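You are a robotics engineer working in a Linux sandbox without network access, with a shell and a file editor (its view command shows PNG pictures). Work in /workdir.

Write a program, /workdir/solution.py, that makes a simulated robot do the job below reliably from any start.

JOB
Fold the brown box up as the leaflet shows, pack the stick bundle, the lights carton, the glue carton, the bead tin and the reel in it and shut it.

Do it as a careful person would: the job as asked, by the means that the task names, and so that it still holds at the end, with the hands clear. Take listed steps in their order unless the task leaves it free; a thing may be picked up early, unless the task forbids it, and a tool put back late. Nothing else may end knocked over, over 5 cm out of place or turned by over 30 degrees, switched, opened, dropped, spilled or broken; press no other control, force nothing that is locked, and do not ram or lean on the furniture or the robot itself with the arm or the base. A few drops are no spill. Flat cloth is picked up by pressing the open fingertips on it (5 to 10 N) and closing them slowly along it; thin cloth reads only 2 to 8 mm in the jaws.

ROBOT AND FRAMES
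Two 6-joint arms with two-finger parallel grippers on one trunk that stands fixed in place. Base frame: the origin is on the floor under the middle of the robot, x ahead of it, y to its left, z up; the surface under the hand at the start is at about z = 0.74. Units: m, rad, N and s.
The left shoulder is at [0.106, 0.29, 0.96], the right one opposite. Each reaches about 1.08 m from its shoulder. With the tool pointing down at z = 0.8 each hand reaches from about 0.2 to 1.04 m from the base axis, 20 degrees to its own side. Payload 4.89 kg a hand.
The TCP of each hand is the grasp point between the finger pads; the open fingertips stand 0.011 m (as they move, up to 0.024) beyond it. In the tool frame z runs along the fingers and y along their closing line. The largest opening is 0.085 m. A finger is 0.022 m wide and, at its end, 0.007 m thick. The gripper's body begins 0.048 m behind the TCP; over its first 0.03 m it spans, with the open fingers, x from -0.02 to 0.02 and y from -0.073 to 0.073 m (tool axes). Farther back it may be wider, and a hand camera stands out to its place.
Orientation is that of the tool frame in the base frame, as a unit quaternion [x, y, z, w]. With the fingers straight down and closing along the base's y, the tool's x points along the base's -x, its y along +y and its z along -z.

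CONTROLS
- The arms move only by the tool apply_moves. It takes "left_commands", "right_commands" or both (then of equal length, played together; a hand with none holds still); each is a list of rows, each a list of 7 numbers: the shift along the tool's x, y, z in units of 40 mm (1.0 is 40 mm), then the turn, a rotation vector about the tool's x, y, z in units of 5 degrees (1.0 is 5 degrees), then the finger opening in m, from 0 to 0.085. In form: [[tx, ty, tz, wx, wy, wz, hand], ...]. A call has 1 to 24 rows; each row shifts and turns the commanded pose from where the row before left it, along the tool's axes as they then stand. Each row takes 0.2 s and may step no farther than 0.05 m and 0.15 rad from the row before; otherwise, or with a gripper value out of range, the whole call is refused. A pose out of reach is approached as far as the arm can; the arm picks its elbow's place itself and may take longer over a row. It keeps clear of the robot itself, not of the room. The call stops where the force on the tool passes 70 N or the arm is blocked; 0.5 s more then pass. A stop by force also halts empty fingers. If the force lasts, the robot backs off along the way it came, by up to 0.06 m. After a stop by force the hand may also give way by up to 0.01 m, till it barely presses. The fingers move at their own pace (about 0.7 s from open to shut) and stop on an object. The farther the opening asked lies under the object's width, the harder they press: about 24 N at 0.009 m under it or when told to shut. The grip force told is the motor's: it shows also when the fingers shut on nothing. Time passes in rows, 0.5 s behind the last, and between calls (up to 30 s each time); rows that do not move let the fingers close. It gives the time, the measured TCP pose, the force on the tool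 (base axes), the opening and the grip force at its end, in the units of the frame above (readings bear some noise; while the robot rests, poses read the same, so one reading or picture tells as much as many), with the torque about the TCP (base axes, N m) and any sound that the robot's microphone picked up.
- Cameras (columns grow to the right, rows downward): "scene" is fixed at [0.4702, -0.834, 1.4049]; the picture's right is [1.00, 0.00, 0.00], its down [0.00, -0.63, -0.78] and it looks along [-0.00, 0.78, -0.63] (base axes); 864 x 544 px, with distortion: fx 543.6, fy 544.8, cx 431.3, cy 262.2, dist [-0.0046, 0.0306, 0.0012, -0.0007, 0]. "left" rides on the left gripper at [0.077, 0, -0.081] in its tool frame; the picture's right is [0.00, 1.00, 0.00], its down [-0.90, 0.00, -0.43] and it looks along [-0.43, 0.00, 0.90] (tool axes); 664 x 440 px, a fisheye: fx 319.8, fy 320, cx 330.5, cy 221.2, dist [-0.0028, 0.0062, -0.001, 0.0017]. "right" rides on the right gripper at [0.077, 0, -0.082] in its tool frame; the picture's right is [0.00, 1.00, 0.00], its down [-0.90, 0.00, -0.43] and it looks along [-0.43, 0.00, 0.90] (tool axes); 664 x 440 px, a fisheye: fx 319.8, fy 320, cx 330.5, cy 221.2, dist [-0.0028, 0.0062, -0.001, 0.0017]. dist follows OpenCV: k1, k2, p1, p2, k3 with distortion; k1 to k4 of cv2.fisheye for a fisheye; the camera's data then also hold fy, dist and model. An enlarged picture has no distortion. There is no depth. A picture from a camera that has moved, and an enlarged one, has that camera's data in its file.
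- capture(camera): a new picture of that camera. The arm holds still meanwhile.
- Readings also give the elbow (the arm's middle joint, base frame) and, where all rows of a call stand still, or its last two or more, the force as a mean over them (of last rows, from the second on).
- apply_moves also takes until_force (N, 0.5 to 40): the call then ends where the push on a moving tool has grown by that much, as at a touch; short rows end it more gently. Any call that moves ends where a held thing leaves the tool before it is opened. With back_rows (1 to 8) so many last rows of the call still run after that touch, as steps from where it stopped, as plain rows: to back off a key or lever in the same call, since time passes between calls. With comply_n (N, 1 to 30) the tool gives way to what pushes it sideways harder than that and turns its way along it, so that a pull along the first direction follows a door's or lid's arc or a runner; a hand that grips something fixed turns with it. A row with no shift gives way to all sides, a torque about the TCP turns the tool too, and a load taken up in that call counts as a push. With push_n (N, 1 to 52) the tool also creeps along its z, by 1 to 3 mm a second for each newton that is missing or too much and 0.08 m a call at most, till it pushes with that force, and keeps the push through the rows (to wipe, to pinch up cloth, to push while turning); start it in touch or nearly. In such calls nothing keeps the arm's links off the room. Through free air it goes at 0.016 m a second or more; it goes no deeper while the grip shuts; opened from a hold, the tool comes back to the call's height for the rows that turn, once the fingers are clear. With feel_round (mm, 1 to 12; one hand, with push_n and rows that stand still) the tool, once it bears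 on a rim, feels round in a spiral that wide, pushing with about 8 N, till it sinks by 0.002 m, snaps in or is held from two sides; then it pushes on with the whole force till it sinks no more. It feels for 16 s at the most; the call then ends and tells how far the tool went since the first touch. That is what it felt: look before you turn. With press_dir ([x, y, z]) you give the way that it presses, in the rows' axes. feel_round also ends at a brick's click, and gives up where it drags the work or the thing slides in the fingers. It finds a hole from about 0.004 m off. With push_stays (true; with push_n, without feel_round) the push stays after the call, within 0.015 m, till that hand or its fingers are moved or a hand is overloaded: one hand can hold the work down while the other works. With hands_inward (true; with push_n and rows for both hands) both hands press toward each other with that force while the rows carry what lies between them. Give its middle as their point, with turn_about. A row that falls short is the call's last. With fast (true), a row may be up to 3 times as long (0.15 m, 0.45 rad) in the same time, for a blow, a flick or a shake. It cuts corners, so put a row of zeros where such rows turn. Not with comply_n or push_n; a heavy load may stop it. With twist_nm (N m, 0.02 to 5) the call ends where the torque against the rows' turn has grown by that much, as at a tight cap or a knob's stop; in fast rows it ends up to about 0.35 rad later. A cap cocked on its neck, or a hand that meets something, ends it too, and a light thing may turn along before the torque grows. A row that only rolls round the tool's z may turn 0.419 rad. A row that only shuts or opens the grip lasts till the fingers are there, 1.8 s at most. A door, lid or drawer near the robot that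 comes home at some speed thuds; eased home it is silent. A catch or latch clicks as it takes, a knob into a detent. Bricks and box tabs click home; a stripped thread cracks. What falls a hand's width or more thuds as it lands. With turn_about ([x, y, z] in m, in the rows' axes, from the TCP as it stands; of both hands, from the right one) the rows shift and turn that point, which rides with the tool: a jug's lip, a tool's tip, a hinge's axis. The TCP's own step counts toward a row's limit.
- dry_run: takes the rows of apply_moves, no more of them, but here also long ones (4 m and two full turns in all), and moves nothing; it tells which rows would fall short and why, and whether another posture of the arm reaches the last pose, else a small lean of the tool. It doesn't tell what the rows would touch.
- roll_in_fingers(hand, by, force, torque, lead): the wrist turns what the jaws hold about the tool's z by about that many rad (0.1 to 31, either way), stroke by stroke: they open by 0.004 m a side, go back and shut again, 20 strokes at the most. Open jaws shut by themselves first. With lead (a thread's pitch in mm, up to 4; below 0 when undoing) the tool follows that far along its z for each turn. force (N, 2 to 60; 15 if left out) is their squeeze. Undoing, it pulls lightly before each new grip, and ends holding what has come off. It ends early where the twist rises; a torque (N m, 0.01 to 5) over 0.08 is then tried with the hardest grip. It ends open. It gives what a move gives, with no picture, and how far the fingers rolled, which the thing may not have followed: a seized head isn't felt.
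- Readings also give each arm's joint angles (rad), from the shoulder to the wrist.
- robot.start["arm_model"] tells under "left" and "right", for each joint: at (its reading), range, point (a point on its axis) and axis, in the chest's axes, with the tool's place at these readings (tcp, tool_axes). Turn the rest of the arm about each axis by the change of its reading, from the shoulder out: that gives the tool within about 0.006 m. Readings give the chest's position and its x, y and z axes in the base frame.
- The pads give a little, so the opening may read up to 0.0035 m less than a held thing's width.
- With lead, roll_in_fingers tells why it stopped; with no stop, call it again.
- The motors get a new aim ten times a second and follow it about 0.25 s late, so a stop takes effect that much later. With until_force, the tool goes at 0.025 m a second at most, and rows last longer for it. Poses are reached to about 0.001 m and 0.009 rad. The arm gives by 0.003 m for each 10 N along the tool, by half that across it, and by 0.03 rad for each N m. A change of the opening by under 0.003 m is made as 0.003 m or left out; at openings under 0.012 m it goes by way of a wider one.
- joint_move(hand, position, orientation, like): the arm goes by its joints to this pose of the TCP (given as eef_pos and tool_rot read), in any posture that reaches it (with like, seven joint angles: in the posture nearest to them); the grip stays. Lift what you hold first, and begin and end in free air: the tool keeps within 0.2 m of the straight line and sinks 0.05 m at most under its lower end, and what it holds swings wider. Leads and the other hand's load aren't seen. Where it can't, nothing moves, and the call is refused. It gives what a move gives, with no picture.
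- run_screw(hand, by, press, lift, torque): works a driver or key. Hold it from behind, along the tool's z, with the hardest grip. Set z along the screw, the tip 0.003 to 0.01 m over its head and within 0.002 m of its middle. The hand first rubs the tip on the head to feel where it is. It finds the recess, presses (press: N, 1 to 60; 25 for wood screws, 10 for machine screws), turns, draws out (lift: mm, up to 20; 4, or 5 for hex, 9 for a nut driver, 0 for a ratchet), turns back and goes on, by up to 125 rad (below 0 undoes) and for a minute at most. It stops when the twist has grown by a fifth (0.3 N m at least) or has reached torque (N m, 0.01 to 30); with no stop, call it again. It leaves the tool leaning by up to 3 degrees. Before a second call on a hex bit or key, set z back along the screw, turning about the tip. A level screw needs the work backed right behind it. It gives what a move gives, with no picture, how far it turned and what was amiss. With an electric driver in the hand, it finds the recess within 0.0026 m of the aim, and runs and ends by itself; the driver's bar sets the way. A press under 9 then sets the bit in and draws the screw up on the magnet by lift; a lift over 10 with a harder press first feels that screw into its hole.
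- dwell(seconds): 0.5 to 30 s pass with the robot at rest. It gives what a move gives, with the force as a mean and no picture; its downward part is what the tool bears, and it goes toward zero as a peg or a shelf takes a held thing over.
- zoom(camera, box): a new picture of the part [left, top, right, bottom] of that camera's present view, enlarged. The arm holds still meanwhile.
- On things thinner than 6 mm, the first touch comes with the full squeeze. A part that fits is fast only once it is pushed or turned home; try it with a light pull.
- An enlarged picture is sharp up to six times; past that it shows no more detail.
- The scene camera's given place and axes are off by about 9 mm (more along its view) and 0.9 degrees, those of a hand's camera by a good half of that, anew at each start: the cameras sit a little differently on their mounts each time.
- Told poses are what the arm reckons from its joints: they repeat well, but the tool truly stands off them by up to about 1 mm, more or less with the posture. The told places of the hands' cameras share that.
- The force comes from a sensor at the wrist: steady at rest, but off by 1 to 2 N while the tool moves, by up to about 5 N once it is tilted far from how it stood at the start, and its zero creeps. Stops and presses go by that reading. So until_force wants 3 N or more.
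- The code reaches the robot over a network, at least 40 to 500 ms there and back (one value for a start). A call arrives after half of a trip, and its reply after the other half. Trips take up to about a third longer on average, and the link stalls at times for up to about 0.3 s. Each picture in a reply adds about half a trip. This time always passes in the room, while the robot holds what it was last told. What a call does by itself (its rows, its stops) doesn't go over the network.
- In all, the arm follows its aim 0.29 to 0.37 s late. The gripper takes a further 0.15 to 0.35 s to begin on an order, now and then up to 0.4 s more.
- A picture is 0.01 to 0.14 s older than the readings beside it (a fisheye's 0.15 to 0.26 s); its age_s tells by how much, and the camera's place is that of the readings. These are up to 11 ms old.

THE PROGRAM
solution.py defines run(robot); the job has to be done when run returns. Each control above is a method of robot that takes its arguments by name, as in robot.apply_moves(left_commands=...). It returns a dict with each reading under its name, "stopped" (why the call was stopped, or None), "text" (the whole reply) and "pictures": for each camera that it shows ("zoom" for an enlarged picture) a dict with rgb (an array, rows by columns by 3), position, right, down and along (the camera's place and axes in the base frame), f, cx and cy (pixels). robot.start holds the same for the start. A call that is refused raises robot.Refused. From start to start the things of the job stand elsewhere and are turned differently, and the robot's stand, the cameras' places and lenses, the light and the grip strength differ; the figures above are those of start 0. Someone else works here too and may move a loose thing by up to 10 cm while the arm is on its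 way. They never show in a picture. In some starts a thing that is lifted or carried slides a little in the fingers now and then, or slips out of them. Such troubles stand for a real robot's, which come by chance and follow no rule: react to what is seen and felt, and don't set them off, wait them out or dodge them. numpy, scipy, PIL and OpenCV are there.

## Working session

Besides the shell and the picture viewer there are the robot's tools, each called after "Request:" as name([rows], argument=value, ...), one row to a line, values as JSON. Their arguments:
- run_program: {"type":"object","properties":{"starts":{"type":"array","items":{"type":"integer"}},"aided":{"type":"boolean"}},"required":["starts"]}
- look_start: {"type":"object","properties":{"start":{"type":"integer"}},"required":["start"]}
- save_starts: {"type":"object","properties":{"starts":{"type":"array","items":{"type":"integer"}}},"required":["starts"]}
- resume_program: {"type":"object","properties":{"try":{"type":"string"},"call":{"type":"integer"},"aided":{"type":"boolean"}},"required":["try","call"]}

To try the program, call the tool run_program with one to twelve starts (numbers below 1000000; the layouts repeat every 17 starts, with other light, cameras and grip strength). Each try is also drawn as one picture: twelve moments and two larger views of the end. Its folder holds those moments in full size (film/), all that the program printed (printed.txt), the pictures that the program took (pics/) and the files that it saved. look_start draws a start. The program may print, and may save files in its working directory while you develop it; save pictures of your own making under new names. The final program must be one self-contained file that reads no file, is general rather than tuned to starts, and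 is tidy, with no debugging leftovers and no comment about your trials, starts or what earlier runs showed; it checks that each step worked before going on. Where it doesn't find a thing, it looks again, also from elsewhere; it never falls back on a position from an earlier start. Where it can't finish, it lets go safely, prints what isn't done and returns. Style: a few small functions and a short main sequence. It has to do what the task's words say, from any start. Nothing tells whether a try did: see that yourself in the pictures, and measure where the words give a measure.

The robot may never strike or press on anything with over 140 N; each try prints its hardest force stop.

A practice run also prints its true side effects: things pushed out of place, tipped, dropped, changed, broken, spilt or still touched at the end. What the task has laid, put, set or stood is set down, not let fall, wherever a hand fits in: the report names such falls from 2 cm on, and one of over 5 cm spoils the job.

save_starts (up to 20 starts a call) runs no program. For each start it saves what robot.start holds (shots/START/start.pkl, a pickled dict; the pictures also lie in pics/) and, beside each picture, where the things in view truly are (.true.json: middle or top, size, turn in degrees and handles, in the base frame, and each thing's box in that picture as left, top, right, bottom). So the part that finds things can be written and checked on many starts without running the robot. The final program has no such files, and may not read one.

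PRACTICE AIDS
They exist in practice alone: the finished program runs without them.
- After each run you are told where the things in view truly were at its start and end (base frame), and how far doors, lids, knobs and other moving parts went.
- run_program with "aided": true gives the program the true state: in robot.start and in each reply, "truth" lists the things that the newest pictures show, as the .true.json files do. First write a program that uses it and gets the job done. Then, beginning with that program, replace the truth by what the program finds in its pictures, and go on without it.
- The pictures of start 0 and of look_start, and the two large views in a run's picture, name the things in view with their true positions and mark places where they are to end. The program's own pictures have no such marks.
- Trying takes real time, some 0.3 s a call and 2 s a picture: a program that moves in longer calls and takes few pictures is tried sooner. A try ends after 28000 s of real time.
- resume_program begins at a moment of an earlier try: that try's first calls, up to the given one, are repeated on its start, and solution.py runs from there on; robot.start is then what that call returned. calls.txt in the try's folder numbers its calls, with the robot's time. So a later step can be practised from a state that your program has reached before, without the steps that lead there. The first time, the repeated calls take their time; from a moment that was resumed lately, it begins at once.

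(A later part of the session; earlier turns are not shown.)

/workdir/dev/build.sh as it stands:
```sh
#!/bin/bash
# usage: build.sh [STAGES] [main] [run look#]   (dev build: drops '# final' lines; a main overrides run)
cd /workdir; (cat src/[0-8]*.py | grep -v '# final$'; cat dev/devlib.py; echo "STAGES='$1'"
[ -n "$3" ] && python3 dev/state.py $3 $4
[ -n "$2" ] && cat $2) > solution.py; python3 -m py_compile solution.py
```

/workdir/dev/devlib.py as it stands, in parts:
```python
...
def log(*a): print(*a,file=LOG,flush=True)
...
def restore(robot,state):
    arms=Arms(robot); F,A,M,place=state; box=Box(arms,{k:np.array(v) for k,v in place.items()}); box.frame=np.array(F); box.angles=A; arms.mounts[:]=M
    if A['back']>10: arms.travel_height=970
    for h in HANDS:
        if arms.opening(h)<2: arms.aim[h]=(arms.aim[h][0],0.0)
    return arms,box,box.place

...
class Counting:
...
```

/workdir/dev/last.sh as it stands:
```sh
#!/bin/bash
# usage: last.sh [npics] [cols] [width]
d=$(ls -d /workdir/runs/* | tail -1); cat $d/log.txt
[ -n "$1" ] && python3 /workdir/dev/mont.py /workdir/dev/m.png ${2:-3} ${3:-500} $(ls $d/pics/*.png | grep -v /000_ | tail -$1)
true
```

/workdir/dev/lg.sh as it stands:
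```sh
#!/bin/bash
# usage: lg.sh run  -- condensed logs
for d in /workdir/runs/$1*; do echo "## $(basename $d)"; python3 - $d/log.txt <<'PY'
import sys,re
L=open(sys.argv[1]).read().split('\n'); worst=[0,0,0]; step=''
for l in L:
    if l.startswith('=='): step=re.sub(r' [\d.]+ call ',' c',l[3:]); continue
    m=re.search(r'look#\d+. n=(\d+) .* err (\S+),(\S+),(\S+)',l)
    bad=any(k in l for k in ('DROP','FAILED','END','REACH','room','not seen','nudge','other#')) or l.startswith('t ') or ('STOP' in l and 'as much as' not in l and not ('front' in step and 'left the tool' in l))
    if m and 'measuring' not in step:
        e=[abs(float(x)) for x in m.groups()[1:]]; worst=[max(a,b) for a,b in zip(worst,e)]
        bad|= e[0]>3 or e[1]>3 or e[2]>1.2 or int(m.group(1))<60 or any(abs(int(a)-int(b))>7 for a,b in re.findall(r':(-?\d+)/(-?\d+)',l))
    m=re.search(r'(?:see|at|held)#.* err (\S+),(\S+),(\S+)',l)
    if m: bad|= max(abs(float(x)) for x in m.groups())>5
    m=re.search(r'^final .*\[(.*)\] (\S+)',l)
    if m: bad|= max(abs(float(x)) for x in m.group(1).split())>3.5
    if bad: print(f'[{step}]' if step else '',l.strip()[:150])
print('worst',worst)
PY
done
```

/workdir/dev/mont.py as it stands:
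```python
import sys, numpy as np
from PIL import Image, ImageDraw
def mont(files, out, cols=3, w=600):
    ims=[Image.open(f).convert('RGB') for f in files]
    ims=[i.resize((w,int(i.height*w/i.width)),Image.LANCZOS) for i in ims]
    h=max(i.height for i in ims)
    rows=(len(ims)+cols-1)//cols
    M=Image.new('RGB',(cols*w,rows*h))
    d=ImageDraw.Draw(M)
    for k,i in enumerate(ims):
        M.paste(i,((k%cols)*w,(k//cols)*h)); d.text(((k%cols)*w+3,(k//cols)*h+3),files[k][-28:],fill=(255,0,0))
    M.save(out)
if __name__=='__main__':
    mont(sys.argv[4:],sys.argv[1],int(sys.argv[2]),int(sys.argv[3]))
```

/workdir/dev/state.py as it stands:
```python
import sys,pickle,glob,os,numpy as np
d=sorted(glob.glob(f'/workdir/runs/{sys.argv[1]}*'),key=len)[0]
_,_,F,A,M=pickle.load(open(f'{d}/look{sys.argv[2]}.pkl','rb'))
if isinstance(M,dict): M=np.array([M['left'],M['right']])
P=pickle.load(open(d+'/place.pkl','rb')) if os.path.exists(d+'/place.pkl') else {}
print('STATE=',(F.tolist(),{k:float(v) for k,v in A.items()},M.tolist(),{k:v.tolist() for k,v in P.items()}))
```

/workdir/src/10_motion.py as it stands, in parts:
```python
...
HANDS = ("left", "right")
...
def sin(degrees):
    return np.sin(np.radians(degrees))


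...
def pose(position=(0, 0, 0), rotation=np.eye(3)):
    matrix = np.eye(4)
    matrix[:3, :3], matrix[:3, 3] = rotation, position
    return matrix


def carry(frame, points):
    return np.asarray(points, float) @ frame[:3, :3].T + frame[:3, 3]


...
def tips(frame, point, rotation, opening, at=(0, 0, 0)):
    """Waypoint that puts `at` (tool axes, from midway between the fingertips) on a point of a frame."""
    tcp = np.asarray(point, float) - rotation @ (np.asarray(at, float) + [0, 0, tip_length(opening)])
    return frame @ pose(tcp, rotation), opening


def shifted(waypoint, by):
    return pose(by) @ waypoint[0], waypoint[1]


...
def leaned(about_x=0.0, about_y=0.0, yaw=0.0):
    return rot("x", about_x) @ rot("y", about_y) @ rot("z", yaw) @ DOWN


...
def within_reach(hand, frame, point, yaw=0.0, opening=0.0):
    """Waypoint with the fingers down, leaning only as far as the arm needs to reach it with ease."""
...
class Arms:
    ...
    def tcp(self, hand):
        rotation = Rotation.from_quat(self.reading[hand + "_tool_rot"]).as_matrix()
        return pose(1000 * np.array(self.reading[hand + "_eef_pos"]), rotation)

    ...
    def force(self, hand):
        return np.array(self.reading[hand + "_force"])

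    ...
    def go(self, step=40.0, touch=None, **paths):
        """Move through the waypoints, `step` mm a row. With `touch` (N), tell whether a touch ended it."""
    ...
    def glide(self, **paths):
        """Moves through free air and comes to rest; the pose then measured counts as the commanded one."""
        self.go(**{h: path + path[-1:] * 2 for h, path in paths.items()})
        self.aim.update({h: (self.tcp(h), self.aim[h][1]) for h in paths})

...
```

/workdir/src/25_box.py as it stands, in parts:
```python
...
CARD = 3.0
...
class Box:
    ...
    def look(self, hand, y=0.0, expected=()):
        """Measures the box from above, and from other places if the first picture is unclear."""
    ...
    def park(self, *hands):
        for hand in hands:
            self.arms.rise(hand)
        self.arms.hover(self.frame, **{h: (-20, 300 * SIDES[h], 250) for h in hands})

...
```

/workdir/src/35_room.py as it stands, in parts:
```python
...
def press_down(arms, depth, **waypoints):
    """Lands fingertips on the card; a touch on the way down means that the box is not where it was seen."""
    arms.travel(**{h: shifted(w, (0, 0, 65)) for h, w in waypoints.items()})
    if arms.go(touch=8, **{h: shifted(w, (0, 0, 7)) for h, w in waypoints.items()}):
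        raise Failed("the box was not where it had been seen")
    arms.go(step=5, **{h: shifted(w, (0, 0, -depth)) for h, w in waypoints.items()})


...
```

```bash
cd /workdir; dev/lg.sh 062 | cut -c1-170
```

```text
## 062_start204
[folding ('ear', -1, -1) c118] room ('ear', -1, -1) -10 -> [ 498. -133.] -23 19
[folding back c255] room back 20 -> [547. -92.] -22 20
[folding ('wing', -1) c339] room ('wing', -1) 5 -> [547. -85.] -22 18
[packing the stick bundle c416] DROP stick bundle 0.93 in box frame (array([ -1.3, -27.9,  13. ]), 0)
[packing the stick bundle c416] FAILED dropped (harness)
[packing the stick bundle c437] see#53 stick bundle 0.60 467,304,-95 err -416.5,-104.2,-0.0 yaw 9 tilt 0
[packing the stick bundle c437] see#54 stick bundle 0.69 468,303,-97 err -411.8,-116.9,-0.0 yaw 7 tilt 0
[packing the stick bundle c437] at#55 stick bundle 0.54 468,301,-96 err -411.2,-112.1,-0.0 yaw 8 tilt 0
[packing the stick bundle c437] FAILED the stick bundle is not between the fingers
[packing the stick bundle c461] see#58 stick bundle 0.62 467,304,-95 err -415.6,-107.6,-0.0 yaw 9 tilt 0
[packing the stick bundle c461] see#59 stick bundle 0.69 468,305,-96 err -414.7,-115.2,-0.0 yaw 8 tilt 0
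[packing the stick bundle c461] at#60 stick bundle 0.59 468,306,-96 err -416.9,-110.9,-0.0 yaw 8 tilt 0
[packing the stick bundle c461] FAILED the stick bundle is not between the fingers
[packing the stick bundle c485] see#63 stick bundle 0.64 467,304,-95 err -417.5,-102.7,-0.0 yaw 9 tilt 0
[packing the stick bundle c485] see#64 stick bundle 0.72 468,303,-96 err -412.3,-114.9,-0.0 yaw 8 tilt 0
[packing the stick bundle c485] at#65 stick bundle 0.53 468,301,-96 err -411.1,-113.3,-0.0 yaw 8 tilt 0
[packing the stick bundle c485] FAILED the stick bundle is not between the fingers
[packing the stick bundle c509] see#68 stick bundle 0.58 467,303,-95 err -416.2,-104.4,-0.0 yaw 9 tilt 0
[packing the stick bundle c509] see#69 stick bundle 0.72 468,303,-96 err -412.8,-114.7,-0.0 yaw 8 tilt 0
[packing the stick bundle c509] at#70 stick bundle 0.54 468,300,-96 err -410.7,-112.4,-0.0 yaw 8 tilt 0
[packing the stick bundle c509] FAILED the stick bundle is not between the fingers
[packing the stick bundle c509] END packing the stick bundle, and all that follows (the stick bundle is not between the fingers)
[packing the stick bundle c509] t 1309.9
worst [1.6, 1.2, 0.7]
## 062_start205
[folding ('ear', -1, -1) c116] room ('ear', -1, -1) -79 -> [486. -78.] -15 34
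[folding front c221] FAILED the inner wall did not close on the ears
[folding front c254] look#31r n=241 486,-102,-14.4 err -0.4,-1.4,-0.2 inner:55/47 rim:45/51 e-+:85/88 e+-:89/86
[folding front c254] look#32l n=221 486,-102,-14.4 err -0.6,-1.7,-0.3 e+-:89/86 e-+:85/88 inner:55/47
[folding back c302] room back 63 -> [ 489. -103.] -14 63
[folding ('wing', -1) c358] room ('wing', -1) -23 -> [ 531. -102.] -14 17
[packing the stick bundle c449] DROP stick bundle 0.70 in box frame (array([-81.1,  29.6,  62. ]), 0)
[packing the stick bundle c449] FAILED dropped (harness)
[packing the stick bundle c470] see#55 stick bundle 0.62 518,304,-52 err -248.8,263.1,-49.0 yaw -23 tilt 0
[packing the stick bundle c470] see#56 stick bundle 0.70 474,304,-123 err -305.2,-185.4,-49.0 yaw -4 tilt 0
[packing the stick bundle c470] not seen #57 stick bundle 0.51 (array([461., -53., 802.]), 0)
[packing the stick bundle c470] at#58 stick bundle 0.69 457,317,-152 err -169.6,-329.1,-49.0 yaw -33 tilt 0
[packing the stick bundle c470] FAILED the stick bundle was no longer where it had been seen
[packing the stick bundle c496] see#61 stick bundle 0.61 519,305,-52 err -248.4,263.5,-49.0 yaw -23 tilt 0
[packing the stick bundle c496] see#62 stick bundle 0.65 475,304,-123 err -307.3,-182.8,-49.0 yaw -4 tilt 0
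[packing the stick bundle c496] not seen #63 stick bundle 0.52 (array([461., -53., 802.]), 0)
[packing the stick bundle c496] at#64 stick bundle 0.69 457,318,-153 err -167.6,-330.6,-49.0 yaw -34 tilt 0
[packing the stick bundle c496] FAILED the stick bundle was no longer where it had been seen
[packing the stick bundle c522] see#67 stick bundle 0.61 519,305,-52 err -248.6,263.8,-49.0 yaw -23 tilt 0
[packing the stick bundle c522] see#68 stick bundle 0.70 474,304,-122 err -307.9,-180.2,-49.0 yaw -3 tilt 0
[packing the stick bundle c522] see#69 stick bundle 0.55 510,300,-66 err -302.7,187.9,-49.0 yaw -37 tilt 0
[packing the stick bundle c522] see#70 stick bundle 0.65 475,305,-122 err -309.5,-180.3,-49.0 yaw -3 tilt 0
[packing the stick bundle c522] not seen #71 stick bundle 0.54 (array([461., -53., 802.]), 0)
[packing the stick bundle c522] at#72 stick bundle 0.68 457,318,-153 err -164.2,-332.3,-49.0 yaw -34 tilt 0
[packing the stick bundle c522] FAILED the stick bundle was no longer where it had been seen
[packing the stick bundle c554] see#75 stick bundle 0.63 519,305,-52 err -246.9,265.2,-49.0 yaw -23 tilt 0
[packing the stick bundle c554] see#76 stick bundle 0.67 474,304,-123 err -307.5,-182.0,-49.0 yaw -4 tilt 0
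[packing the stick bundle c554] not seen #77 stick bundle 0.52 (array([461., -53., 802.]), 0)
[packing the stick bundle c554] at#78 stick bundle 0.69 457,317,-152 err -168.6,-329.5,-49.0 yaw -33 tilt 0
[packing the stick bundle c554] FAILED the stick bundle was no longer where it had been seen
[packing the stick bundle c554] END packing the stick bundle, and all that follows (the stick bundle was no longer where it had been seen)
[packing the stick bundle c554] t 1442.5
worst [1.1, 2.2, 0.3]
## 062_start206
[folding ('ear', -1, -1) c115] room ('ear', -1, -1) -18 -> [ 534. -180.] -16 38
[folding back c317] room back 67 -> [ 532. -187.] -15 67
[folding ('wing', -1) c373] room ('wing', -1) 2 -> [ 546. -178.] -15 15
[packing the stick bundle c451] DROP stick bundle 0.25 in box frame (array([-156.9,  250.9,   19. ]), 10)
[packing the stick bundle c451] FAILED dropped (harness)
[packing the stick bundle c472] see#56 stick bundle 0.65 627,138,76 err 79.9,-157.4,-6.0 yaw 29 tilt 10
[packing the stick bundle c472] other#56 reel 0.64 482,125,0 err -155.0,-52.5,-1.0 yaw 21 tilt 0
[packing the stick bundle c472] see#57 stick bundle 0.72 625,142,73 err 90.2,-150.8,-6.0 yaw 26 tilt 10
[packing the stick bundle c472] other#57 reel 0.58 470,130,76 err -87.1,150.0,-1.0 yaw 7 tilt 0
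[packing the stick bundle c472] at#58 stick bundle 0.37 626,143,73 err 92.6,-150.9,-6.0 yaw 26 tilt 10
[packing the stick bundle c472] FAILED the stick bundle is not between the fingers
[packing the stick bundle c496] see#61 stick bundle 0.67 628,138,76 err 78.9,-158.3,-6.0 yaw 29 tilt 10
[packing the stick bundle c496] other#61 reel 0.66 483,125,0 err -154.2,-52.5,-1.0 yaw 21 tilt 0
[packing the stick bundle c496] see#62 stick bundle 0.72 625,141,73 err 91.1,-150.0,-6.0 yaw 26 tilt 10
[packing the stick bundle c496] other#62 reel 0.61 471,130,76 err -85.9,150.4,-1.0 yaw 7 tilt 0
[packing the stick bundle c496] at#63 stick bundle 0.37 626,143,73 err 92.6,-150.1,-6.0 yaw 26 tilt 10
[packing the stick bundle c496] FAILED the stick bundle is not between the fingers
[packing the stick bundle c520] see#66 stick bundle 0.65 627,138,76 err 79.1,-158.1,-6.0 yaw 29 tilt 10
[packing the stick bundle c520] other#66 reel 0.68 482,127,0 err -155.1,-51.5,-1.0 yaw 21 tilt 0
[packing the stick bundle c520] see#67 stick bundle 0.72 626,142,73 err 90.9,-150.6,-6.0 yaw 26 tilt 10
[packing the stick bundle c520] other#67 reel 0.57 471,130,76 err -86.5,150.1,-1.0 yaw 7 tilt 0
[packing the stick bundle c520] at#68 stick bundle 0.37 626,144,73 err 92.2,-151.0,-6.0 yaw 26 tilt 10
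[packing the stick bundle c520] FAILED the stick bundle is not between the fingers
[packing the stick bundle c544] see#71 stick bundle 0.62 626,138,74 err 84.8,-153.2,-6.0 yaw 27 tilt 10
[packing the stick bundle c544] other#71 reel 0.67 482,127,0 err -154.9,-51.5,-1.0 yaw 21 tilt 0
[packing the stick bundle c544] see#72 stick bundle 0.68 625,141,73 err 91.4,-149.7,-6.0 yaw 26 tilt 10
[packing the stick bundle c544] other#72 reel 0.58 471,130,74 err -91.7,146.5,-1.0 yaw 5 tilt 0
[packing the stick bundle c544] at#73 stick bundle 0.36 626,143,73 err 91.3,-151.3,-6.0 yaw 26 tilt 10
[packing the stick bundle c544] FAILED the stick bundle is not between the fingers
[packing the stick bundle c544] END packing the stick bundle, and all that follows (the stick bundle is not between the fingers)
[packing the stick bundle c544] t 1356.0
worst [2.0, 2.8, 0.3]
## 062_start207
[folding ('side', -1) c72] room ('side', -1) -24 -> [ 422. -118.] 30 15
[folding back c252] room back 9 -> [ 435. -160.] 31 25
[folding ('wing', 1) c290] room ('wing', 1) 0 -> [ 447. -164.] 31 17
[packing the stick bundle c400] DROP stick bundle 0.71 in box frame (array([ 27. , 107.7,  10. ]), 0)
[packing the stick bundle c400] FAILED dropped (harness)
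[packing the stick bundle c421] see#52 stick bundle 0.63 532,226,73 err 302.8,-36.4,3.0 yaw 40 tilt 0
[packing the stick bundle c421] see#53 stick bundle 0.68 529,230,68 err 307.5,-4.8,3.0 yaw 35 tilt 0
[packing the stick bundle c421] at#54 stick bundle 0.39 525,235,59 err 306.8,48.1,3.0 yaw 26 tilt 0
[packing the stick bundle c421] FAILED the stick bundle was no longer where it had been seen
[packing the stick bundle c444] see#57 stick bundle 0.61 532,227,72 err 303.8,-32.8,3.0 yaw 39 tilt 0
[packing the stick bundle c444] see#58 stick bundle 0.65 529,230,68 err 307.2,-4.0,3.0 yaw 35 tilt 0
[packing the stick bundle c444] at#59 stick bundle 0.39 526,238,59 err 309.4,49.5,3.0 yaw 26 tilt 0
[packing the stick bundle c444] FAILED the stick bundle was no longer where it had been seen
[packing the stick bundle c467] see#62 stick bundle 0.60 532,226,73 err 302.6,-36.7,3.0 yaw 40 tilt 0
[packing the stick bundle c467] see#63 stick bundle 0.70 530,230,68 err 307.6,-4.0,3.0 yaw 35 tilt 0
[packing the stick bundle c467] at#64 stick bundle 0.39 525,235,59 err 306.9,46.7,3.0 yaw 26 tilt 0
[packing the stick bundle c467] FAILED the stick bundle was no longer where it had been seen
[packing the stick bundle c490] see#67 stick bundle 0.64 531,227,72 err 304.0,-27.4,3.0 yaw 39 tilt 0
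[packing the stick bundle c490] see#68 stick bundle 0.67 529,230,68 err 307.3,-3.5,3.0 yaw 35 tilt 0
[packing the stick bundle c490] at#69 stick bundle 0.39 525,235,60 err 307.2,46.0,3.0 yaw 27 tilt 0
[packing the stick bundle c490] FAILED the stick bundle was no longer where it had been seen
[packing the stick bundle c490] END packing the stick bundle, and all that follows (the stick bundle was no longer where it had been seen)
[packing the stick bundle c490] t 1352.5
worst [2.5, 0.9, 0.3]
## 062_start208
[folding back c223] room back 67 -> [ 442. -138.] 31 67
[packing the stick bundle c345] DROP stick bundle 0.81 in box frame (array([37.9, 34.2, 40. ]), 30)
[packing the stick bundle c345] FAILED dropped (harness)
[packing the stick bundle c366] see#48 stick bundle 0.64 584,189,12 err 182.2,248.3,-27.0 yaw -19 tilt 30
[packing the stick bundle c366] see#49 stick bundle 0.71 585,190,12 err 181.4,250.6,-27.0 yaw -19 tilt 30
[packing the stick bundle c366] at#50 stick bundle 0.40 587,190,13 err 190.8,244.8,-27.0 yaw -18 tilt 30
[packing the stick bundle c366] FAILED the stick bundle is not between the fingers
[packing the stick bundle c390] see#53 stick bundle 0.64 584,189,12 err 182.9,247.8,-27.0 yaw -19 tilt 30
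[packing the stick bundle c390] see#54 stick bundle 0.71 584,190,12 err 181.8,249.8,-27.0 yaw -19 tilt 30
[packing the stick bundle c390] at#55 stick bundle 0.40 587,190,13 err 189.1,246.2,-27.0 yaw -18 tilt 30
[packing the stick bundle c390] FAILED the stick bundle is not between the fingers
[packing the stick bundle c414] see#58 stick bundle 0.63 584,189,12 err 181.9,248.8,-27.0 yaw -19 tilt 30
[packing the stick bundle c414] see#59 stick bundle 0.71 585,190,11 err 180.4,251.4,-27.0 yaw -20 tilt 30
[packing the stick bundle c414] at#60 stick bundle 0.40 587,190,14 err 191.6,243.7,-27.0 yaw -17 tilt 30
[packing the stick bundle c414] FAILED the stick bundle is not between the fingers
[packing the stick bundle c438] see#63 stick bundle 0.65 584,189,12 err 183.0,247.6,-27.0 yaw -19 tilt 30
[packing the stick bundle c438] see#64 stick bundle 0.69 585,190,12 err 183.8,248.5,-27.0 yaw -19 tilt 30
[packing the stick bundle c438] at#65 stick bundle 0.41 589,192,12 err 187.4,250.1,-27.0 yaw -19 tilt 30
[packing the stick bundle c438] FAILED the stick bundle is not between the fingers
[packing the stick bundle c438] END packing the stick bundle, and all that follows (the stick bundle is not between the fingers)
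[packing the stick bundle c438] t 1173.0
worst [1.4, 1.4, 0.4]
## 062_start209
[folding ('side', -1) c73] room ('side', -1) -49 -> [ 474. -288.] 8 15
[folding back c253] room back 57 -> [ 480. -299.] 8 57
[folding ('wing', 1) c278] room ('wing', 1) -20 -> [ 523. -245.] 8 16
[packing the stick bundle c389] DROP stick bundle 0.70 in box frame (array([ 8.2, 50.4, 13. ]), 0)
[packing the stick bundle c389] FAILED dropped (harness)
[packing the stick bundle c410] see#51 stick bundle 0.57 398,215,37 err 162.6,418.2,-0.0 yaw 22 tilt 0
[packing the stick bundle c410] see#52 stick bundle 0.69 399,215,35 err 150.9,422.3,-0.0 yaw 20 tilt 0
[packing the stick bundle c410] at#53 stick bundle 0.53 397,217,38 err 174.9,415.4,-0.0 yaw 23 tilt 0
[packing the stick bundle c410] FAILED the stick bundle is not between the fingers
[packing the stick bundle c434] see#56 stick bundle 0.59 398,215,37 err 166.7,416.7,-0.0 yaw 22 tilt 0
[packing the stick bundle c434] see#57 stick bundle 0.63 398,215,35 err 149.8,422.4,-0.0 yaw 20 tilt 0
[packing the stick bundle c434] at#58 stick bundle 0.53 397,217,38 err 173.5,415.7,-0.0 yaw 23 tilt 0
[packing the stick bundle c434] FAILED the stick bundle is not between the fingers
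[packing the stick bundle c458] see#61 stick bundle 0.56 401,210,30 err 109.1,429.8,-0.0 yaw 15 tilt 0
[packing the stick bundle c458] see#62 stick bundle 0.64 401,211,28 err 98.6,432.7,-0.0 yaw 13 tilt 0
[packing the stick bundle c458] at#63 stick bundle 0.59 385,228,61 err 326.9,330.3,-0.0 yaw -44 tilt 0
[packing the stick bundle c458] FAILED the stick bundle was no longer where it had been seen
[packing the stick bundle c481] not seen #66 stick bundle 0.55 (array([ 519., -217.,  753.]), 0)
[packing the stick bundle c481] not seen #68 stick bundle 0.36 (array([ 519., -217.,  753.]), 0)
[packing the stick bundle c481] not seen #70 stick bundle 0.41 (array([ 519., -217.,  753.]), 0)
[packing the stick bundle c481] see#72 stick bundle 0.64 398,214,36 err 153.2,420.9,-0.0 yaw 21 tilt 0
[packing the stick bundle c481] see#73 stick bundle 0.63 398,215,36 err 157.4,420.2,-0.0 yaw 21 tilt 0
[packing the stick bundle c481] at#74 stick bundle 0.53 397,217,38 err 173.7,415.8,-0.0 yaw 23 tilt 0
[packing the stick bundle c481] FAILED the stick bundle is not between the fingers
[packing the stick bundle c481] END packing the stick bundle, and all that follows (the stick bundle is not between the fingers)
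[packing the stick bundle c481] t 1238.1
worst [1.2, 1.4, 0.5]
## 062_start210
[folding ('side', -1) c73] room ('side', -1) -98 -> [ 497. -297.] -5 17
[folding ('side', -1) c73] REACH ["right hand out of reach, approached as far as the arm can: row 2 (row 2: the arm would meet the robot's body; short by 0.002 m and 0.05
[folding ('side', -1) c73] FAILED a pose was out of the arm's reach
[folding ('side', -1) c198] room ('side', -1) -33 -> [ 491. -298.] -5 16
[folding ('ear', 1, 1) c332] room ('ear', 1, 1) -23 -> [ 453. -320.] -5 18
[folding back c428] room back 57 -> [ 457. -324.] -5 57
[folding ('wing', 1) c452] room ('wing', 1) -30 -> [ 511. -199.] -5 3
[folding ('wing', -1) c526] room ('wing', -1) -2 -> [ 511. -180.] -10 0
[folding ('wing', -1) c526] look#52r n=189 511,-192,-10.3 err 0.3,-0.4,-0.2 base:35/26
[folding ('wing', -1) c526] look#53r n=206 511,-193,-9.7 err 0.2,-0.3,-0.2 w-:89/93 base:35/26
[making room c590] room finish 6 -> [ 499. -200.] -10 17
[packing the stick bundle c604] DROP stick bundle 0.75 in box frame (array([-16.2,   0.4,  13. ]), 0)
[packing the stick bundle c604] FAILED dropped (harness)
[packing the stick bundle c625] see#67 stick bundle 0.60 374,146,-54 err -341.9,110.7,-0.0 yaw 36 tilt 0
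[packing the stick bundle c625] see#68 stick bundle 0.65 391,187,22 err 56.3,389.8,-0.0 yaw 22 tilt 0
[packing the stick bundle c625] see#69 stick bundle 0.61 390,188,22 err 57.2,391.3,-0.0 yaw 22 tilt 0
[packing the stick bundle c625] at#70 stick bundle 0.54 389,190,25 err 75.5,389.9,-0.0 yaw 25 tilt 0
[packing the stick bundle c625] FAILED the stick bundle is not between the fingers
[packing the stick bundle c652] see#73 stick bundle 0.59 388,190,25 err 74.1,390.1,-0.0 yaw 25 tilt 0
[packing the stick bundle c652] see#74 stick bundle 0.66 390,188,23 err 60.6,390.8,-0.0 yaw 23 tilt 0
[packing the stick bundle c652] at#75 stick bundle 0.54 389,190,25 err 75.6,389.8,-0.0 yaw 25 tilt 0
[packing the stick bundle c652] FAILED the stick bundle is not between the fingers
[packing the stick bundle c676] see#78 stick bundle 0.62 389,189,24 err 67.4,390.8,-0.0 yaw 24 tilt 0
[packing the stick bundle c676] see#79 stick bundle 0.71 390,188,23 err 58.2,391.2,-0.0 yaw 23 tilt 0
[packing the stick bundle c676] at#80 stick bundle 0.56 390,190,26 err 78.6,389.4,-0.0 yaw 26 tilt 0
[packing the stick bundle c676] FAILED the stick bundle is not between the fingers
[packing the stick bundle c700] see#83 stick bundle 0.60 389,189,24 err 68.5,390.7,-0.0 yaw 24 tilt 0
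[packing the stick bundle c700] see#84 stick bundle 0.68 391,189,22 err 56.1,391.6,-0.0 yaw 22 tilt 0
[packing the stick bundle c700] at#85 stick bundle 0.54 390,190,26 err 79.5,389.3,-0.0 yaw 26 tilt 0
[packing the stick bundle c700] FAILED the stick bundle is not between the fingers
[packing the stick bundle c700] END packing the stick bundle, and all that follows (the stick bundle is not between the fingers)
[packing the stick bundle c700] t 1748.1
worst [1.4, 1.2, 0.5]
## 062_start211
[measuring the box c10] room ('side', 1) -13 -> [373. -95.] -3 20
[folding ('ear', -1, -1) c146] room ('ear', -1, -1) -33 -> [417. -97.] 12 15
[folding ('ear', -1, -1) c146] REACH ["right hand out of reach, approached as far as the arm can: row 6 (row 6: the arm would meet the robot's body; short by 0.005 m and 
[folding ('ear', -1, -1) c146] FAILED a pose was out of the arm's reach
[folding ('ear', -1, -1) c264] room ('ear', -1, -1) -43 -> [436. -96.] 10 13
[folding ('ear', -1, -1) c264] REACH ["right hand out of reach, approached as far as the arm can: row 12 (row 12: the arm would meet the robot's body; short by 0.005 m an
[folding ('ear', -1, -1) c264] FAILED a pose was out of the arm's reach
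[folding ('ear', -1, -1) c392] look#41r n=234 418,-105,3.9 err 0.7,0.5,-0.1 e--:0/11
[folding ('ear', -1, -1) c392] room ('ear', -1, -1) -39 -> [ 471. -302.] 24 15
[folding ('ear', -1, -1) c392] look#42r n=233 468,-268,16.2 err 1.0,0.2,0.2 e--:0/11
[folding ('ear', -1, -1) c392] look#43r n=233 475,-297,20.8 err 0.5,-0.1,-0.1 e--:0/11
[folding ('ear', -1, -1) c392] look#44r n=192 476,-297,20.8 err 0.9,0.2,-0.1 e--:0/11
[folding ('ear', 1, -1) c459] room ('ear', 1, -1) -14 -> [ 434. -271.] 21 18
[folding front c513] room front 3 -> [ 403. -190.] 21 16
[folding back c591] room back 14 -> [ 413. -199.] 21 14
[folding ('wing', 1) c615] room ('wing', 1) -16 -> [352. -11.] 21 2
[making room c756] room finish -46 -> [383. -20.] 20 15
[packing the stick bundle c807] DROP stick bundle 0.38 in box frame (array([132.7,  52.8,  36. ]), 29)
[packing the stick bundle c807] FAILED dropped (harness)
[packing the stick bundle c828] see#82 stick bundle 0.62 457,381,11 err 21.4,292.8,-23.0 yaw -6 tilt 29
[packing the stick bundle c828] other#82 reel 0.79 526,100,0 err 107.1,-272.5,-1.0 yaw -14 tilt 0
[packing the stick bundle c828] see#83 stick bundle 0.62 458,387,20 err 69.8,291.4,-23.0 yaw 3 tilt 29
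[packing the stick bundle c828] at#84 stick bundle 0.69 459,387,19 err 64.5,292.5,-23.0 yaw 2 tilt 29
[packing the stick bundle c828] FAILED the stick bundle is not between the fingers
[packing the stick bundle c852] see#87 stick bundle 0.58 435,347,-59 err -250.0,84.6,-23.0 yaw 14 tilt 29
[packing the stick bundle c852] other#87 reel 0.77 526,100,0 err 107.4,-272.4,-1.0 yaw -14 tilt 0
[packing the stick bundle c852] not seen #88 stick bundle 0.53 (array([491.,  89., 776.]), 29)
[packing the stick bundle c852] at#89 stick bundle 0.62 431,358,-52 err -248.8,119.2,-23.0 yaw 21 tilt 29
[packing the stick bundle c852] FAILED the stick bundle was no longer where it had been seen
[packing the stick bundle c875] see#92 stick bundle 0.57 456,386,18 err 60.9,292.4,-23.0 yaw 1 tilt 29
[packing the stick bundle c875] other#92 reel 0.79 526,99,0 err 107.3,-272.5,-1.0 yaw -14 tilt 0
[packing the stick bundle c875] see#93 stick bundle 0.63 458,387,20 err 69.1,291.8,-23.0 yaw 3 tilt 29
[packing the stick bundle c875] at#94 stick bundle 0.77 459,387,19 err 65.4,292.7,-23.0 yaw 2 tilt 29
[packing the stick bundle c875] FAILED the stick bundle is not between the fingers
[packing the stick bundle c899] see#97 stick bundle 0.57 457,380,10 err 15.5,292.9,-23.0 yaw -7 tilt 29
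[packing the stick bundle c899] other#97 reel 0.79 526,99,0 err 107.4,-272.5,-1.0 yaw -14 tilt 0
[packing the stick bundle c899] see#98 stick bundle 0.63 458,387,20 err 69.8,291.7,-23.0 yaw 3 tilt 29
[packing the stick bundle c899] at#99 stick bundle 0.68 459,387,19 err 66.2,292.1,-23.0 yaw 2 tilt 29
[packing the stick bundle c899] FAILED the stick bundle is not between the fingers
[packing the stick bundle c899] END packing the stick bundle, and all that follows (the stick bundle is not between the fingers)
[packing the stick bundle c899] t 2408.6
worst [1.5, 1.1, 0.3]
```

```bash
cd /workdir; sed -n '/folding (.ear., -1, -1)/,/folding (.ear., 1, -1)/p' runs/062_start211/log.txt | sed 's/the force on the tool changed.*//; s/ err.*//' | cut -c1-200 | head -48; for d in runs/062*; do echo $d $(sed '/packing/,$d' $d/log.txt | grep -c "as much as"); done
```

```text
== folding ('ear', -1, -1) 395.9 call 146
room ('ear', -1, -1) -33 -> [417. -97.] 12 15
STOP stopped in row 3 (right hand): 
  look#22r n=245 388,-105,-2.0
STOP stopped in row 2 (right hand): 
  look#23r n=244 389,-105,-1.6
STOP stopped in row 2 (right hand): 
  look#24r n=244 390,-106,-1.2
STOP stopped in row 3 (right hand): 
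  look#25r n=240 391,-106,-1.0
STOP stopped in row 3 (right hand): 
  look#26r n=244 392,-106,-0.7
STOP stopped in row 3 (right hand): 
  look#27r n=243 393,-106,-0.5
STOP stopped in row 3 (right hand): 
  look#28r n=243 395,-106,-0.2
STOP stopped in row 3 (right hand): 
  look#29r n=245 396,-106,0.2
  held | l tip=[ 0.  25.2  6.3] F=[-5.3  3.6 26.8] w=0.0 
  look#30r n=203 396,-106,0.2
REACH ["right hand out of reach, approached as far as the arm can: row 6 (row 6: the arm would meet the robot's body; short by 0.005 m and 0.017 rad)"]
FAILED a pose was out of the arm's reach
== folding ('ear', -1, -1) 694.1 call 264
  look#31r n=237 396,-106,0.2
room ('ear', -1, -1) -43 -> [436. -96.] 10 13
STOP stopped in row 2 (right hand): 
  look#32r n=242 397,-106,0.6
STOP stopped in row 3 (right hand): 
  look#33r n=245 399,-106,0.9
STOP stopped in row 3 (right hand): 
  look#34r n=245 402,-106,1.4
STOP stopped in row 3 (right hand): 
  look#35r n=246 404,-106,1.9
STOP stopped in row 3 (right hand): 
  look#36r n=242 407,-106,2.4
STOP stopped in row 3 (right hand): 
  look#37r n=241 411,-106,2.5
STOP stopped in row 3 (right hand): 
  look#38r n=242 416,-105,3.5
STOP stopped in row 3 (right hand): 
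  look#39r n=244 417,-105,3.9
  held | l tip=[ 0.1 25.2  6.4] F=[-6.6  4.1 24.5] w=0.0 
  look#40r n=201 417,-105,3.9
REACH ["right hand out of reach, approached as far as the arm can: row 12 (row 12: the arm would meet the robot's body; short by 0.005 m and 0.035 rad)"]
FAILED a pose was out of the arm's reach
== folding ('ear', -1, -1) 1013.4 call 392
  look#41r n=234 418,-105,3.9
room ('ear', -1, -1) -39 -> [ 471. -302.] 24 15
runs/062_start204 3
runs/062_start205 2
runs/062_start206 6
runs/062_start207 1
runs/062_start208 0
runs/062_start209 0
runs/062_start210 9
runs/062_start211 20
```

```bash
cd /workdir && cat > dev/x7.py <<'EOF'
def dslide(box, by, depth=3.2, lean=0, yaw=0, opening=0, hands=HANDS, y=-235, touch=15, back=False):
    arms=box.arms
    spots = {h:s for h,s in {"left": (0, 15, CARD), "right": (0, y, CARD)}.items() if h in hands}
    def W(h,f):
        if h=='left' or not lean: return within_reach(h,f,spots[h],yaw*(h=='right'),opening*(h=='right'))
        return tips(f,np.add(spots[h],(0,0,11*abs(sin(lean)))),leaned(0,lean,yaw),opening)
    press_down(arms, depth, **{h: W(h, box.frame) for h in spots}); F0=[np.round(arms.force(h)) for h in spots]
    start=box.frame; goal=start@pose((by,0,0))
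    t=arms.go(step=8, touch=touch, **{h: shifted(W(h, goal), (0, 0, -depth)) for h in spots})
    FF=[np.round(arms.force(h)) for h in spots]; went=[round(float(np.linalg.norm(arms.tcp(h)[:2,3]-W(h,start)[0][:2,3]))) for h in spots]
    arms.go(step=10, **{h: shifted(arms.aim[h], (0, 0, 20)) for h in spots})
    box.park(*spots); box.look("right")
    if not back: log('>>',dict(depth=depth,lean=lean,yaw=yaw,op=opening,h=hands,y=y),'TOUCH' if t else 'free',F0,FF,went,[round(float(np.linalg.norm(carry(box.frame,s)-carry(start,s)))) for s in spots.values()])
def run(robot):
    robot=Counting(robot); arms,box,_=restore(robot,STATE)
    box.park(*HANDS); box.look('right'); box.park('right'); home=box.frame
    for how in [{},dict(depth=1),dict(lean=-20),dict(lean=8),dict(yaw=90),dict(opening=30),dict(hands=('right',)),dict(y=-170),dict(touch=40)]:
        try: dslide(box,35,**how)
        except Failed as e: log('>>',how,e); box.park(*HANDS)
        off=(np.linalg.inv(home)@box.frame)[0,3]
        if off>8: dslide(box,-off*1.3,touch=None,back=True)
EOF
dev/build.sh "" dev/x7.py 062_start211 21
```

```text
(no output)
```

Request:
resume_program(try="062_start211", call=146, aided=true)

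```text
start 211: the program ran to its end; ended at 710 s after 132 calls; force stops 0; side effects: none; picture: runs/063_start211/film.png
truly, at the start (base frame, m): brown box middle [0.427, -0.198, 0.741], turned 177.0 degrees; stick bundle middle [0.511, 0.184, 0.754], turned -166.0 degrees; brown box inside top [0.427, -0.2, 0.743], turned 177.0 degrees; lights carton middle [0.493, 0.253, 0.754], turned -166.0 degrees; glue carton middle [0.477, 0.317, 0.753], turned -166.0 degrees; bead tin middle [0.501, 0.393, 0.753], turned -166.0 degrees; reel middle [0.419, 0.372, 0.754], turned -166.0 degrees; brown box leaflet middle [0.681, -0.151, 0.873], turned -79.0 degrees; brown box left front ear middle [0.54, -0.091, 0.741], turned to -0.0 degrees (shut 90.0, open 0.0); brown box left side middle [0.534, -0.204, 0.741], turned to -0.0 degrees (shut 90.0, open 0.0); brown box front wall middle [0.433, -0.086, 0.741], turned to -0.0 degrees (shut 90.0, open 0.0); brown box wall top middle [0.435, -0.057, 0.741], turned to -0.0 degrees (shut 90.0, open 0.0); brown box inner wall middle [0.436, -0.029, 0.741], turned to -0.0 degrees (shut 90.0, open 0.0); brown box left back ear middle [0.529, -0.315, 0.741], turned to 0.0 degrees (shut 90.0, open 0.0); brown box back wall middle [0.422, -0.31, 0.741], turned to -0.0 degrees (shut 90.0, open 0.0); brown box right front ear middle [0.326, -0.08, 0.741], turned to -0.0 degrees (shut 90.0, open 0.0)
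truly, at the end (base frame, m): brown box middle [0.387, -0.109, 0.741], turned 178.0 degrees; stick bundle middle [0.511, 0.184, 0.754], turned -166.0 degrees; brown box inside top [0.387, -0.111, 0.743], turned 178.0 degrees; lights carton middle [0.493, 0.253, 0.754], turned -166.0 degrees; glue carton middle [0.477, 0.317, 0.753], turned -166.0 degrees; bead tin middle [0.501, 0.393, 0.753], turned -166.0 degrees; reel middle [0.419, 0.372, 0.754], turned -166.0 degrees; brown box right side middle [0.301, -0.106, 0.767], turned to 80.4 degrees (shut 90.0, open 0.0); brown box left side middle [0.472, -0.113, 0.767], turned to 81.5 degrees (shut 90.0, open 0.0); brown box right front ear middle [0.334, -0.022, 0.772], turned to 86.6 degrees (shut 90.0, open 0.0); brown box right back ear middle [0.297, -0.218, 0.767], turned to -0.7 degrees (shut 90.0, open 0.0); brown box left front ear middle [0.477, 0.0, 0.767], turned to -0.7 degrees (shut 90.0, open 0.0); brown box left back ear middle [0.468, -0.224, 0.767], turned to -0.7 degrees (shut 90.0, open 0.0); brown box front wall middle [0.391, 0.003, 0.742], turned to 0.0 degrees (shut 90.0, open 0.0); brown box back wall middle [0.383, -0.221, 0.741], turned to -0.0 degrees (shut 90.0, open 0.0); brown box wall top middle [0.393, 0.032, 0.742], turned to -0.0 degrees (shut 90.0, open 0.0)
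truly, parts that move: brown box left front ear turns from 90 (shut) to 0 (open) degrees: -0 at the start, -13.1 to -0 on the way, -0.7 at the end; brown box left side turns from 90 (shut) to 0 (open) degrees: -0 at the start, -0 to 140.9 on the way, 81.5 at the end; brown box front wall turns from 90 (shut) to 0 (open) degrees: -0 at the start, -0 to 0.1 on the way, 0 at the end; brown box wall top turns from 90 (shut) to 0 (open) degrees: -0 at the start, -0 to -0 on the way, -0 at the end; brown box inner wall turns from 90 (shut) to 0 (open) degrees: -0 at the start, -0 to -0 on the way, -0 at the end; brown box left back ear turns from 90 (shut) to 0 (open) degrees: 0 at the start, -13.1 to 0.2 on the way, -0.7 at the end; brown box back wall turns from 90 (shut) to 0 (open) degrees: -0 at the start, -0 to 0.2 on the way, -0 at the end; brown box right front ear turns from 90 (shut) to 0 (open) degrees: -0 at the start, -14 to 145.8 on the way, 86.6 at the end
```

```bash
cd /workdir && dev/last.sh | grep ">>" | sed 's/array//g' | cut -c1-230
```

```text
>> {'depth': 3.2, 'lean': 0, 'yaw': 0, 'op': 0, 'h': ('left', 'right'), 'y': -235} TOUCH [([-2.,  2.,  7.]), ([-2., -1., 10.])] [([1., 1., 1.]), ([ 2., -1.,  5.])] [4, 5] [4, 5]
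>> {'depth': 1, 'lean': 0, 'yaw': 0, 'op': 0, 'h': ('left', 'right'), 'y': -235} TOUCH [([-1.,  1.,  2.]), ([-0., -0.,  1.])] [([ 0.,  0., -0.]), ([ 2., -0.,  2.])] [6, 7] [2, 2]
>> {'lean': -20} a pose was out of the arm's reach
>> {'depth': 3.2, 'lean': 8, 'yaw': 0, 'op': 0, 'h': ('left', 'right'), 'y': -235} TOUCH [([-1.,  2.,  7.]), ([-2., -1.,  8.])] [([2., 0., 3.]), ([1., 2., 6.])] [5, 5] [4, 5]
>> {'depth': 3.2, 'lean': 0, 'yaw': 90, 'op': 0, 'h': ('left', 'right'), 'y': -235} TOUCH [([-2.,  2.,  7.]), ([-2., -0.,  8.])] [([1., 1., 3.]), ([3., 1., 5.])] [3, 3] [2, 2]
>> {'depth': 3.2, 'lean': 0, 'yaw': 0, 'op': 30, 'h': ('left', 'right'), 'y': -235} TOUCH [([-2.,  2.,  7.]), ([-2., -1., 11.])] [([1., 0., 4.]), ([1., 0., 2.])] [2, 2] [2, 3]
>> {'depth': 3.2, 'lean': 0, 'yaw': 0, 'op': 0, 'h': ('right',), 'y': -235} TOUCH [([-2.,  0.,  8.])] [([ 2., -0.,  8.])] [5] [2]
>> {'depth': 3.2, 'lean': 0, 'yaw': 0, 'op': 0, 'h': ('left', 'right'), 'y': -170} TOUCH [([-1.,  1.,  5.]), ([-2., -1., 10.])] [([0., 1., 2.]), ([2., 1., 6.])] [3, 3] [3, 3]
>> {'depth': 3.2, 'lean': 0, 'yaw': 0, 'op': 0, 'h': ('left', 'right'), 'y': -235} TOUCH [([-3.,  2.,  8.]), ([-2., -1.,  9.])] [([1., 1., 8.]), ([ 3., -1.,  6.])] [7, 9] [4, 5]
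```

```bash
cd /workdir && cat > dev/x7.py <<'EOF'
def run(robot):
    robot=Counting(robot); arms,box,_=restore(robot,STATE)
    box.park(*HANDS); box.look('right')
    def W(x,y,z): return within_reach('right',box.frame,(x,-235+y,CARD+z))
    for z,by,step,touch in [(20,(35,0),8,5),(10,(35,0),8,5),(6,(35,0),8,5),(3,(35,0),8,5),(1.5,(35,0),8,5),(1.5,(35,0),2,5),(1.5,(-25,0),8,5),(1.5,(0,35),8,5),(1.5,(0,-35),8,5),(-1,(20,0),1,20),(-1,(20,0),2,20)]:
        arms.glide(right=[W(0,0,25),W(0,0,max(z,2))]); arms.go(step=3,right=[W(0,0,z)]*2); a=arms.tcp('right')[:3,3]
        t=arms.go(step=step,touch=touch,right=W(*by,z)); log('>>',z,by,step,'TOUCH' if t else 'free',arms.tcp('right')[:3,3]-a,arms.force('right'),arms.reading['right_joint angles'] if t else '')
        if t: log('   ',[l for l in arms.reading['text'].split('\n') if 'stopped' in l][0][120:])
        arms.go(right=shifted(arms.aim['right'],(0,0,20)))
EOF
dev/build.sh "" dev/x7.py 062_start211 21
```

```text
(no output)
```

Request:
resume_program(try="062_start211", call=146, aided=true)

```text
start 211: the program ran to its end; ended at 491 s after 50 calls; force stops 0; side effects: none; picture: runs/064_start211/film.png
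truly, at the start (base frame, m): brown box middle [0.427, -0.198, 0.741], turned 177.0 degrees; stick bundle middle [0.511, 0.184, 0.754], turned -166.0 degrees; brown box inside top [0.427, -0.2, 0.743], turned 177.0 degrees; lights carton middle [0.493, 0.253, 0.754], turned -166.0 degrees; glue carton middle [0.477, 0.317, 0.753], turned -166.0 degrees; bead tin middle [0.501, 0.393, 0.753], turned -166.0 degrees; reel middle [0.419, 0.372, 0.754], turned -166.0 degrees; brown box leaflet middle [0.681, -0.151, 0.873], turned -79.0 degrees; brown box left front ear middle [0.54, -0.091, 0.741], turned to -0.0 degrees (shut 90.0, open 0.0); brown box left side middle [0.534, -0.204, 0.741], turned to -0.0 degrees (shut 90.0, open 0.0); brown box front wall middle [0.433, -0.086, 0.741], turned to -0.0 degrees (shut 90.0, open 0.0); brown box wall top middle [0.435, -0.057, 0.741], turned to -0.0 degrees (shut 90.0, open 0.0); brown box inner wall middle [0.436, -0.029, 0.741], turned to -0.0 degrees (shut 90.0, open 0.0); brown box left back ear middle [0.529, -0.315, 0.741], turned to 0.0 degrees (shut 90.0, open 0.0); brown box back wall middle [0.422, -0.31, 0.741], turned to -0.0 degrees (shut 90.0, open 0.0); brown box right front ear middle [0.326, -0.08, 0.741], turned to -0.0 degrees (shut 90.0, open 0.0)
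truly, at the end (base frame, m): brown box middle [0.395, -0.107, 0.742], turned 179.0 degrees; stick bundle middle [0.511, 0.184, 0.754], turned -166.0 degrees; brown box inside top [0.395, -0.109, 0.743], turned 179.0 degrees; lights carton middle [0.493, 0.253, 0.754], turned -166.0 degrees; glue carton middle [0.477, 0.317, 0.753], turned -166.0 degrees; bead tin middle [0.501, 0.393, 0.753], turned -166.0 degrees; reel middle [0.419, 0.372, 0.754], turned -166.0 degrees; brown box lid middle [0.393, -0.326, 0.741], turned to 0.0 degrees (shut 90.0, open 0.0); brown box lid flap middle [0.391, -0.429, 0.742], turned to 0.1 degrees (shut 90.0, open 0.0); brown box left lid wing middle [0.489, -0.331, 0.742], turned to 0.2 degrees (shut 90.0, open 0.0); brown box right lid wing middle [0.296, -0.329, 0.742], turned to 0.2 degrees (shut 90.0, open 0.0); brown box back wall middle [0.394, -0.219, 0.742], turned to -0.0 degrees (shut 90.0, open 0.0); brown box left back ear middle [0.479, -0.22, 0.767], turned to -0.7 degrees (shut 90.0, open 0.0); brown box right back ear middle [0.308, -0.218, 0.767], turned to -0.8 degrees (shut 90.0, open 0.0); brown box left side middle [0.48, -0.108, 0.767], turned to 81.5 degrees (shut 90.0, open 0.0); brown box right side middle [0.309, -0.106, 0.767], turned to 80.4 degrees (shut 90.0, open 0.0)
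truly, parts that move: brown box left front ear turns from 90 (shut) to 0 (open) degrees: -0 at the start, -0.7 to -0 on the way, -0.7 at the end; brown box left side turns from 90 (shut) to 0 (open) degrees: -0 at the start, -0 to 81.5 on the way, 81.5 at the end; brown box front wall turns from 90 (shut) to 0 (open) degrees: -0 at the start, -0 to 0.1 on the way, 0.1 at the end; brown box wall top turns from 90 (shut) to 0 (open) degrees: -0 at the start, -0 to -0 on the way, -0 at the end; brown box inner wall turns from 90 (shut) to 0 (open) degrees: -0 at the start, -0 to -0 on the way, -0 at the end; brown box left back ear turns from 90 (shut) to 0 (open) degrees: 0 at the start, -0.7 to 0 on the way, -0.7 at the end; brown box back wall turns from 90 (shut) to 0 (open) degrees: -0 at the start, -0 to 0.2 on the way, -0 at the end; brown box right front ear turns from 90 (shut) to 0 (open) degrees: -0 at the start, -0 to 86.9 on the way, 86.9 at the end
```

```bash
cd /workdir && dev/last.sh | grep -v "^STOP" | cut -c1-230
```

```text
  look#1r n=242 385,-105,-2.7 err 0.2,0.6,0.0 
>> 20 (35, 0) 8 free [35.3 -1.7  0.2] [ 0.2 -0.1  0.2] 
>> 10 (35, 0) 8 free [34.7 -0.8  0. ] [-0.3 -0.8  0.6] 
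>> 6 (35, 0) 8 free [34.7 -1.6 -0.1] [ 0.  -0.3  0.5] 
>> 3 (35, 0) 8 free [35.2 -1.8  0. ] [-0.1 -1.   0.4] 
>> 1.5 (35, 0) 8 free [35.1 -1.  -0.1] [-0.5 -0.3  0.7] 
>> 1.5 (35, 0) 2 free [34.4 -2.3 -0.4] [ 0.1 -0.1  0.4] 
>> 1.5 (-25, 0) 8 free [-22.8   2.1  -0.2] [-0.3 -0.1 -0.2] 
>> 1.5 (0, 35) 8 free [ 1.2 35.1 -0.2] [-0.6 -0.2  0.6] 
>> 1.5 (0, -35) 8 free [ -0.8 -34.8   0.2] [-1.   0.   0.7] 
>> -1 (20, 0) 1 free [19.4 -0.5 -0.3] [-2.4 -0.1  4.9] 
>> -1 (20, 0) 2 free [19.4 -0.7 -0.1] [-1.3 -0.5  3.5] 
```

```bash
cd /workdir && cat > dev/x7.py <<'EOF'
def dslide(box, by, depth=3.2, step=8, touch=15, back=False):
    arms=box.arms
    spots = {"left": (0, 15, CARD), "right": (0, -235, CARD)}
    def W(h,f): return within_reach(h,f,spots[h])
    press_down(arms, depth, **{h: W(h, box.frame) for h in spots}); F0=[np.round(arms.force(h)) for h in spots]
    start=box.frame; goal=start@pose((by,0,0))
    t=arms.go(step=step, touch=touch, **{h: shifted(W(h, goal), (0, 0, -depth)) for h in spots})
    FF=[np.round(arms.force(h)) for h in spots]; went=[round(float(np.linalg.norm(arms.tcp(h)[:2,3]-W(h,start)[0][:2,3]))) for h in spots]
    arms.go(step=10, **{h: shifted(arms.aim[h], (0, 0, 20)) for h in spots})
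    box.park(*spots); box.look("right")
    if not back: log('>>',dict(depth=depth,step=step,touch=touch),'TOUCH' if t else 'free',F0,FF,went,[round(float(np.linalg.norm(carry(box.frame,s)-carry(start,s)))) for s in spots.values()])
def run(robot):
    robot=Counting(robot); arms,box,_=restore(robot,STATE)
    box.park(*HANDS); box.look('right'); box.park('right'); home=box.frame
    for how in [dict(step=1),dict(step=2),dict(step=3),dict(step=4),dict(step=2,depth=1.5),dict(step=3,depth=1.5),dict(step=4,depth=1.5),dict(step=2,depth=6)]:
        try: dslide(box,40,**how)
        except Failed as e: log('>>',how,e); box.park(*HANDS)
        off=(np.linalg.inv(home)@box.frame)[0,3]
        if off>8: dslide(box,-off*1.3,touch=None,back=True)
EOF
dev/build.sh "" dev/x7.py 062_start211 21
```

```text
(no output)
```

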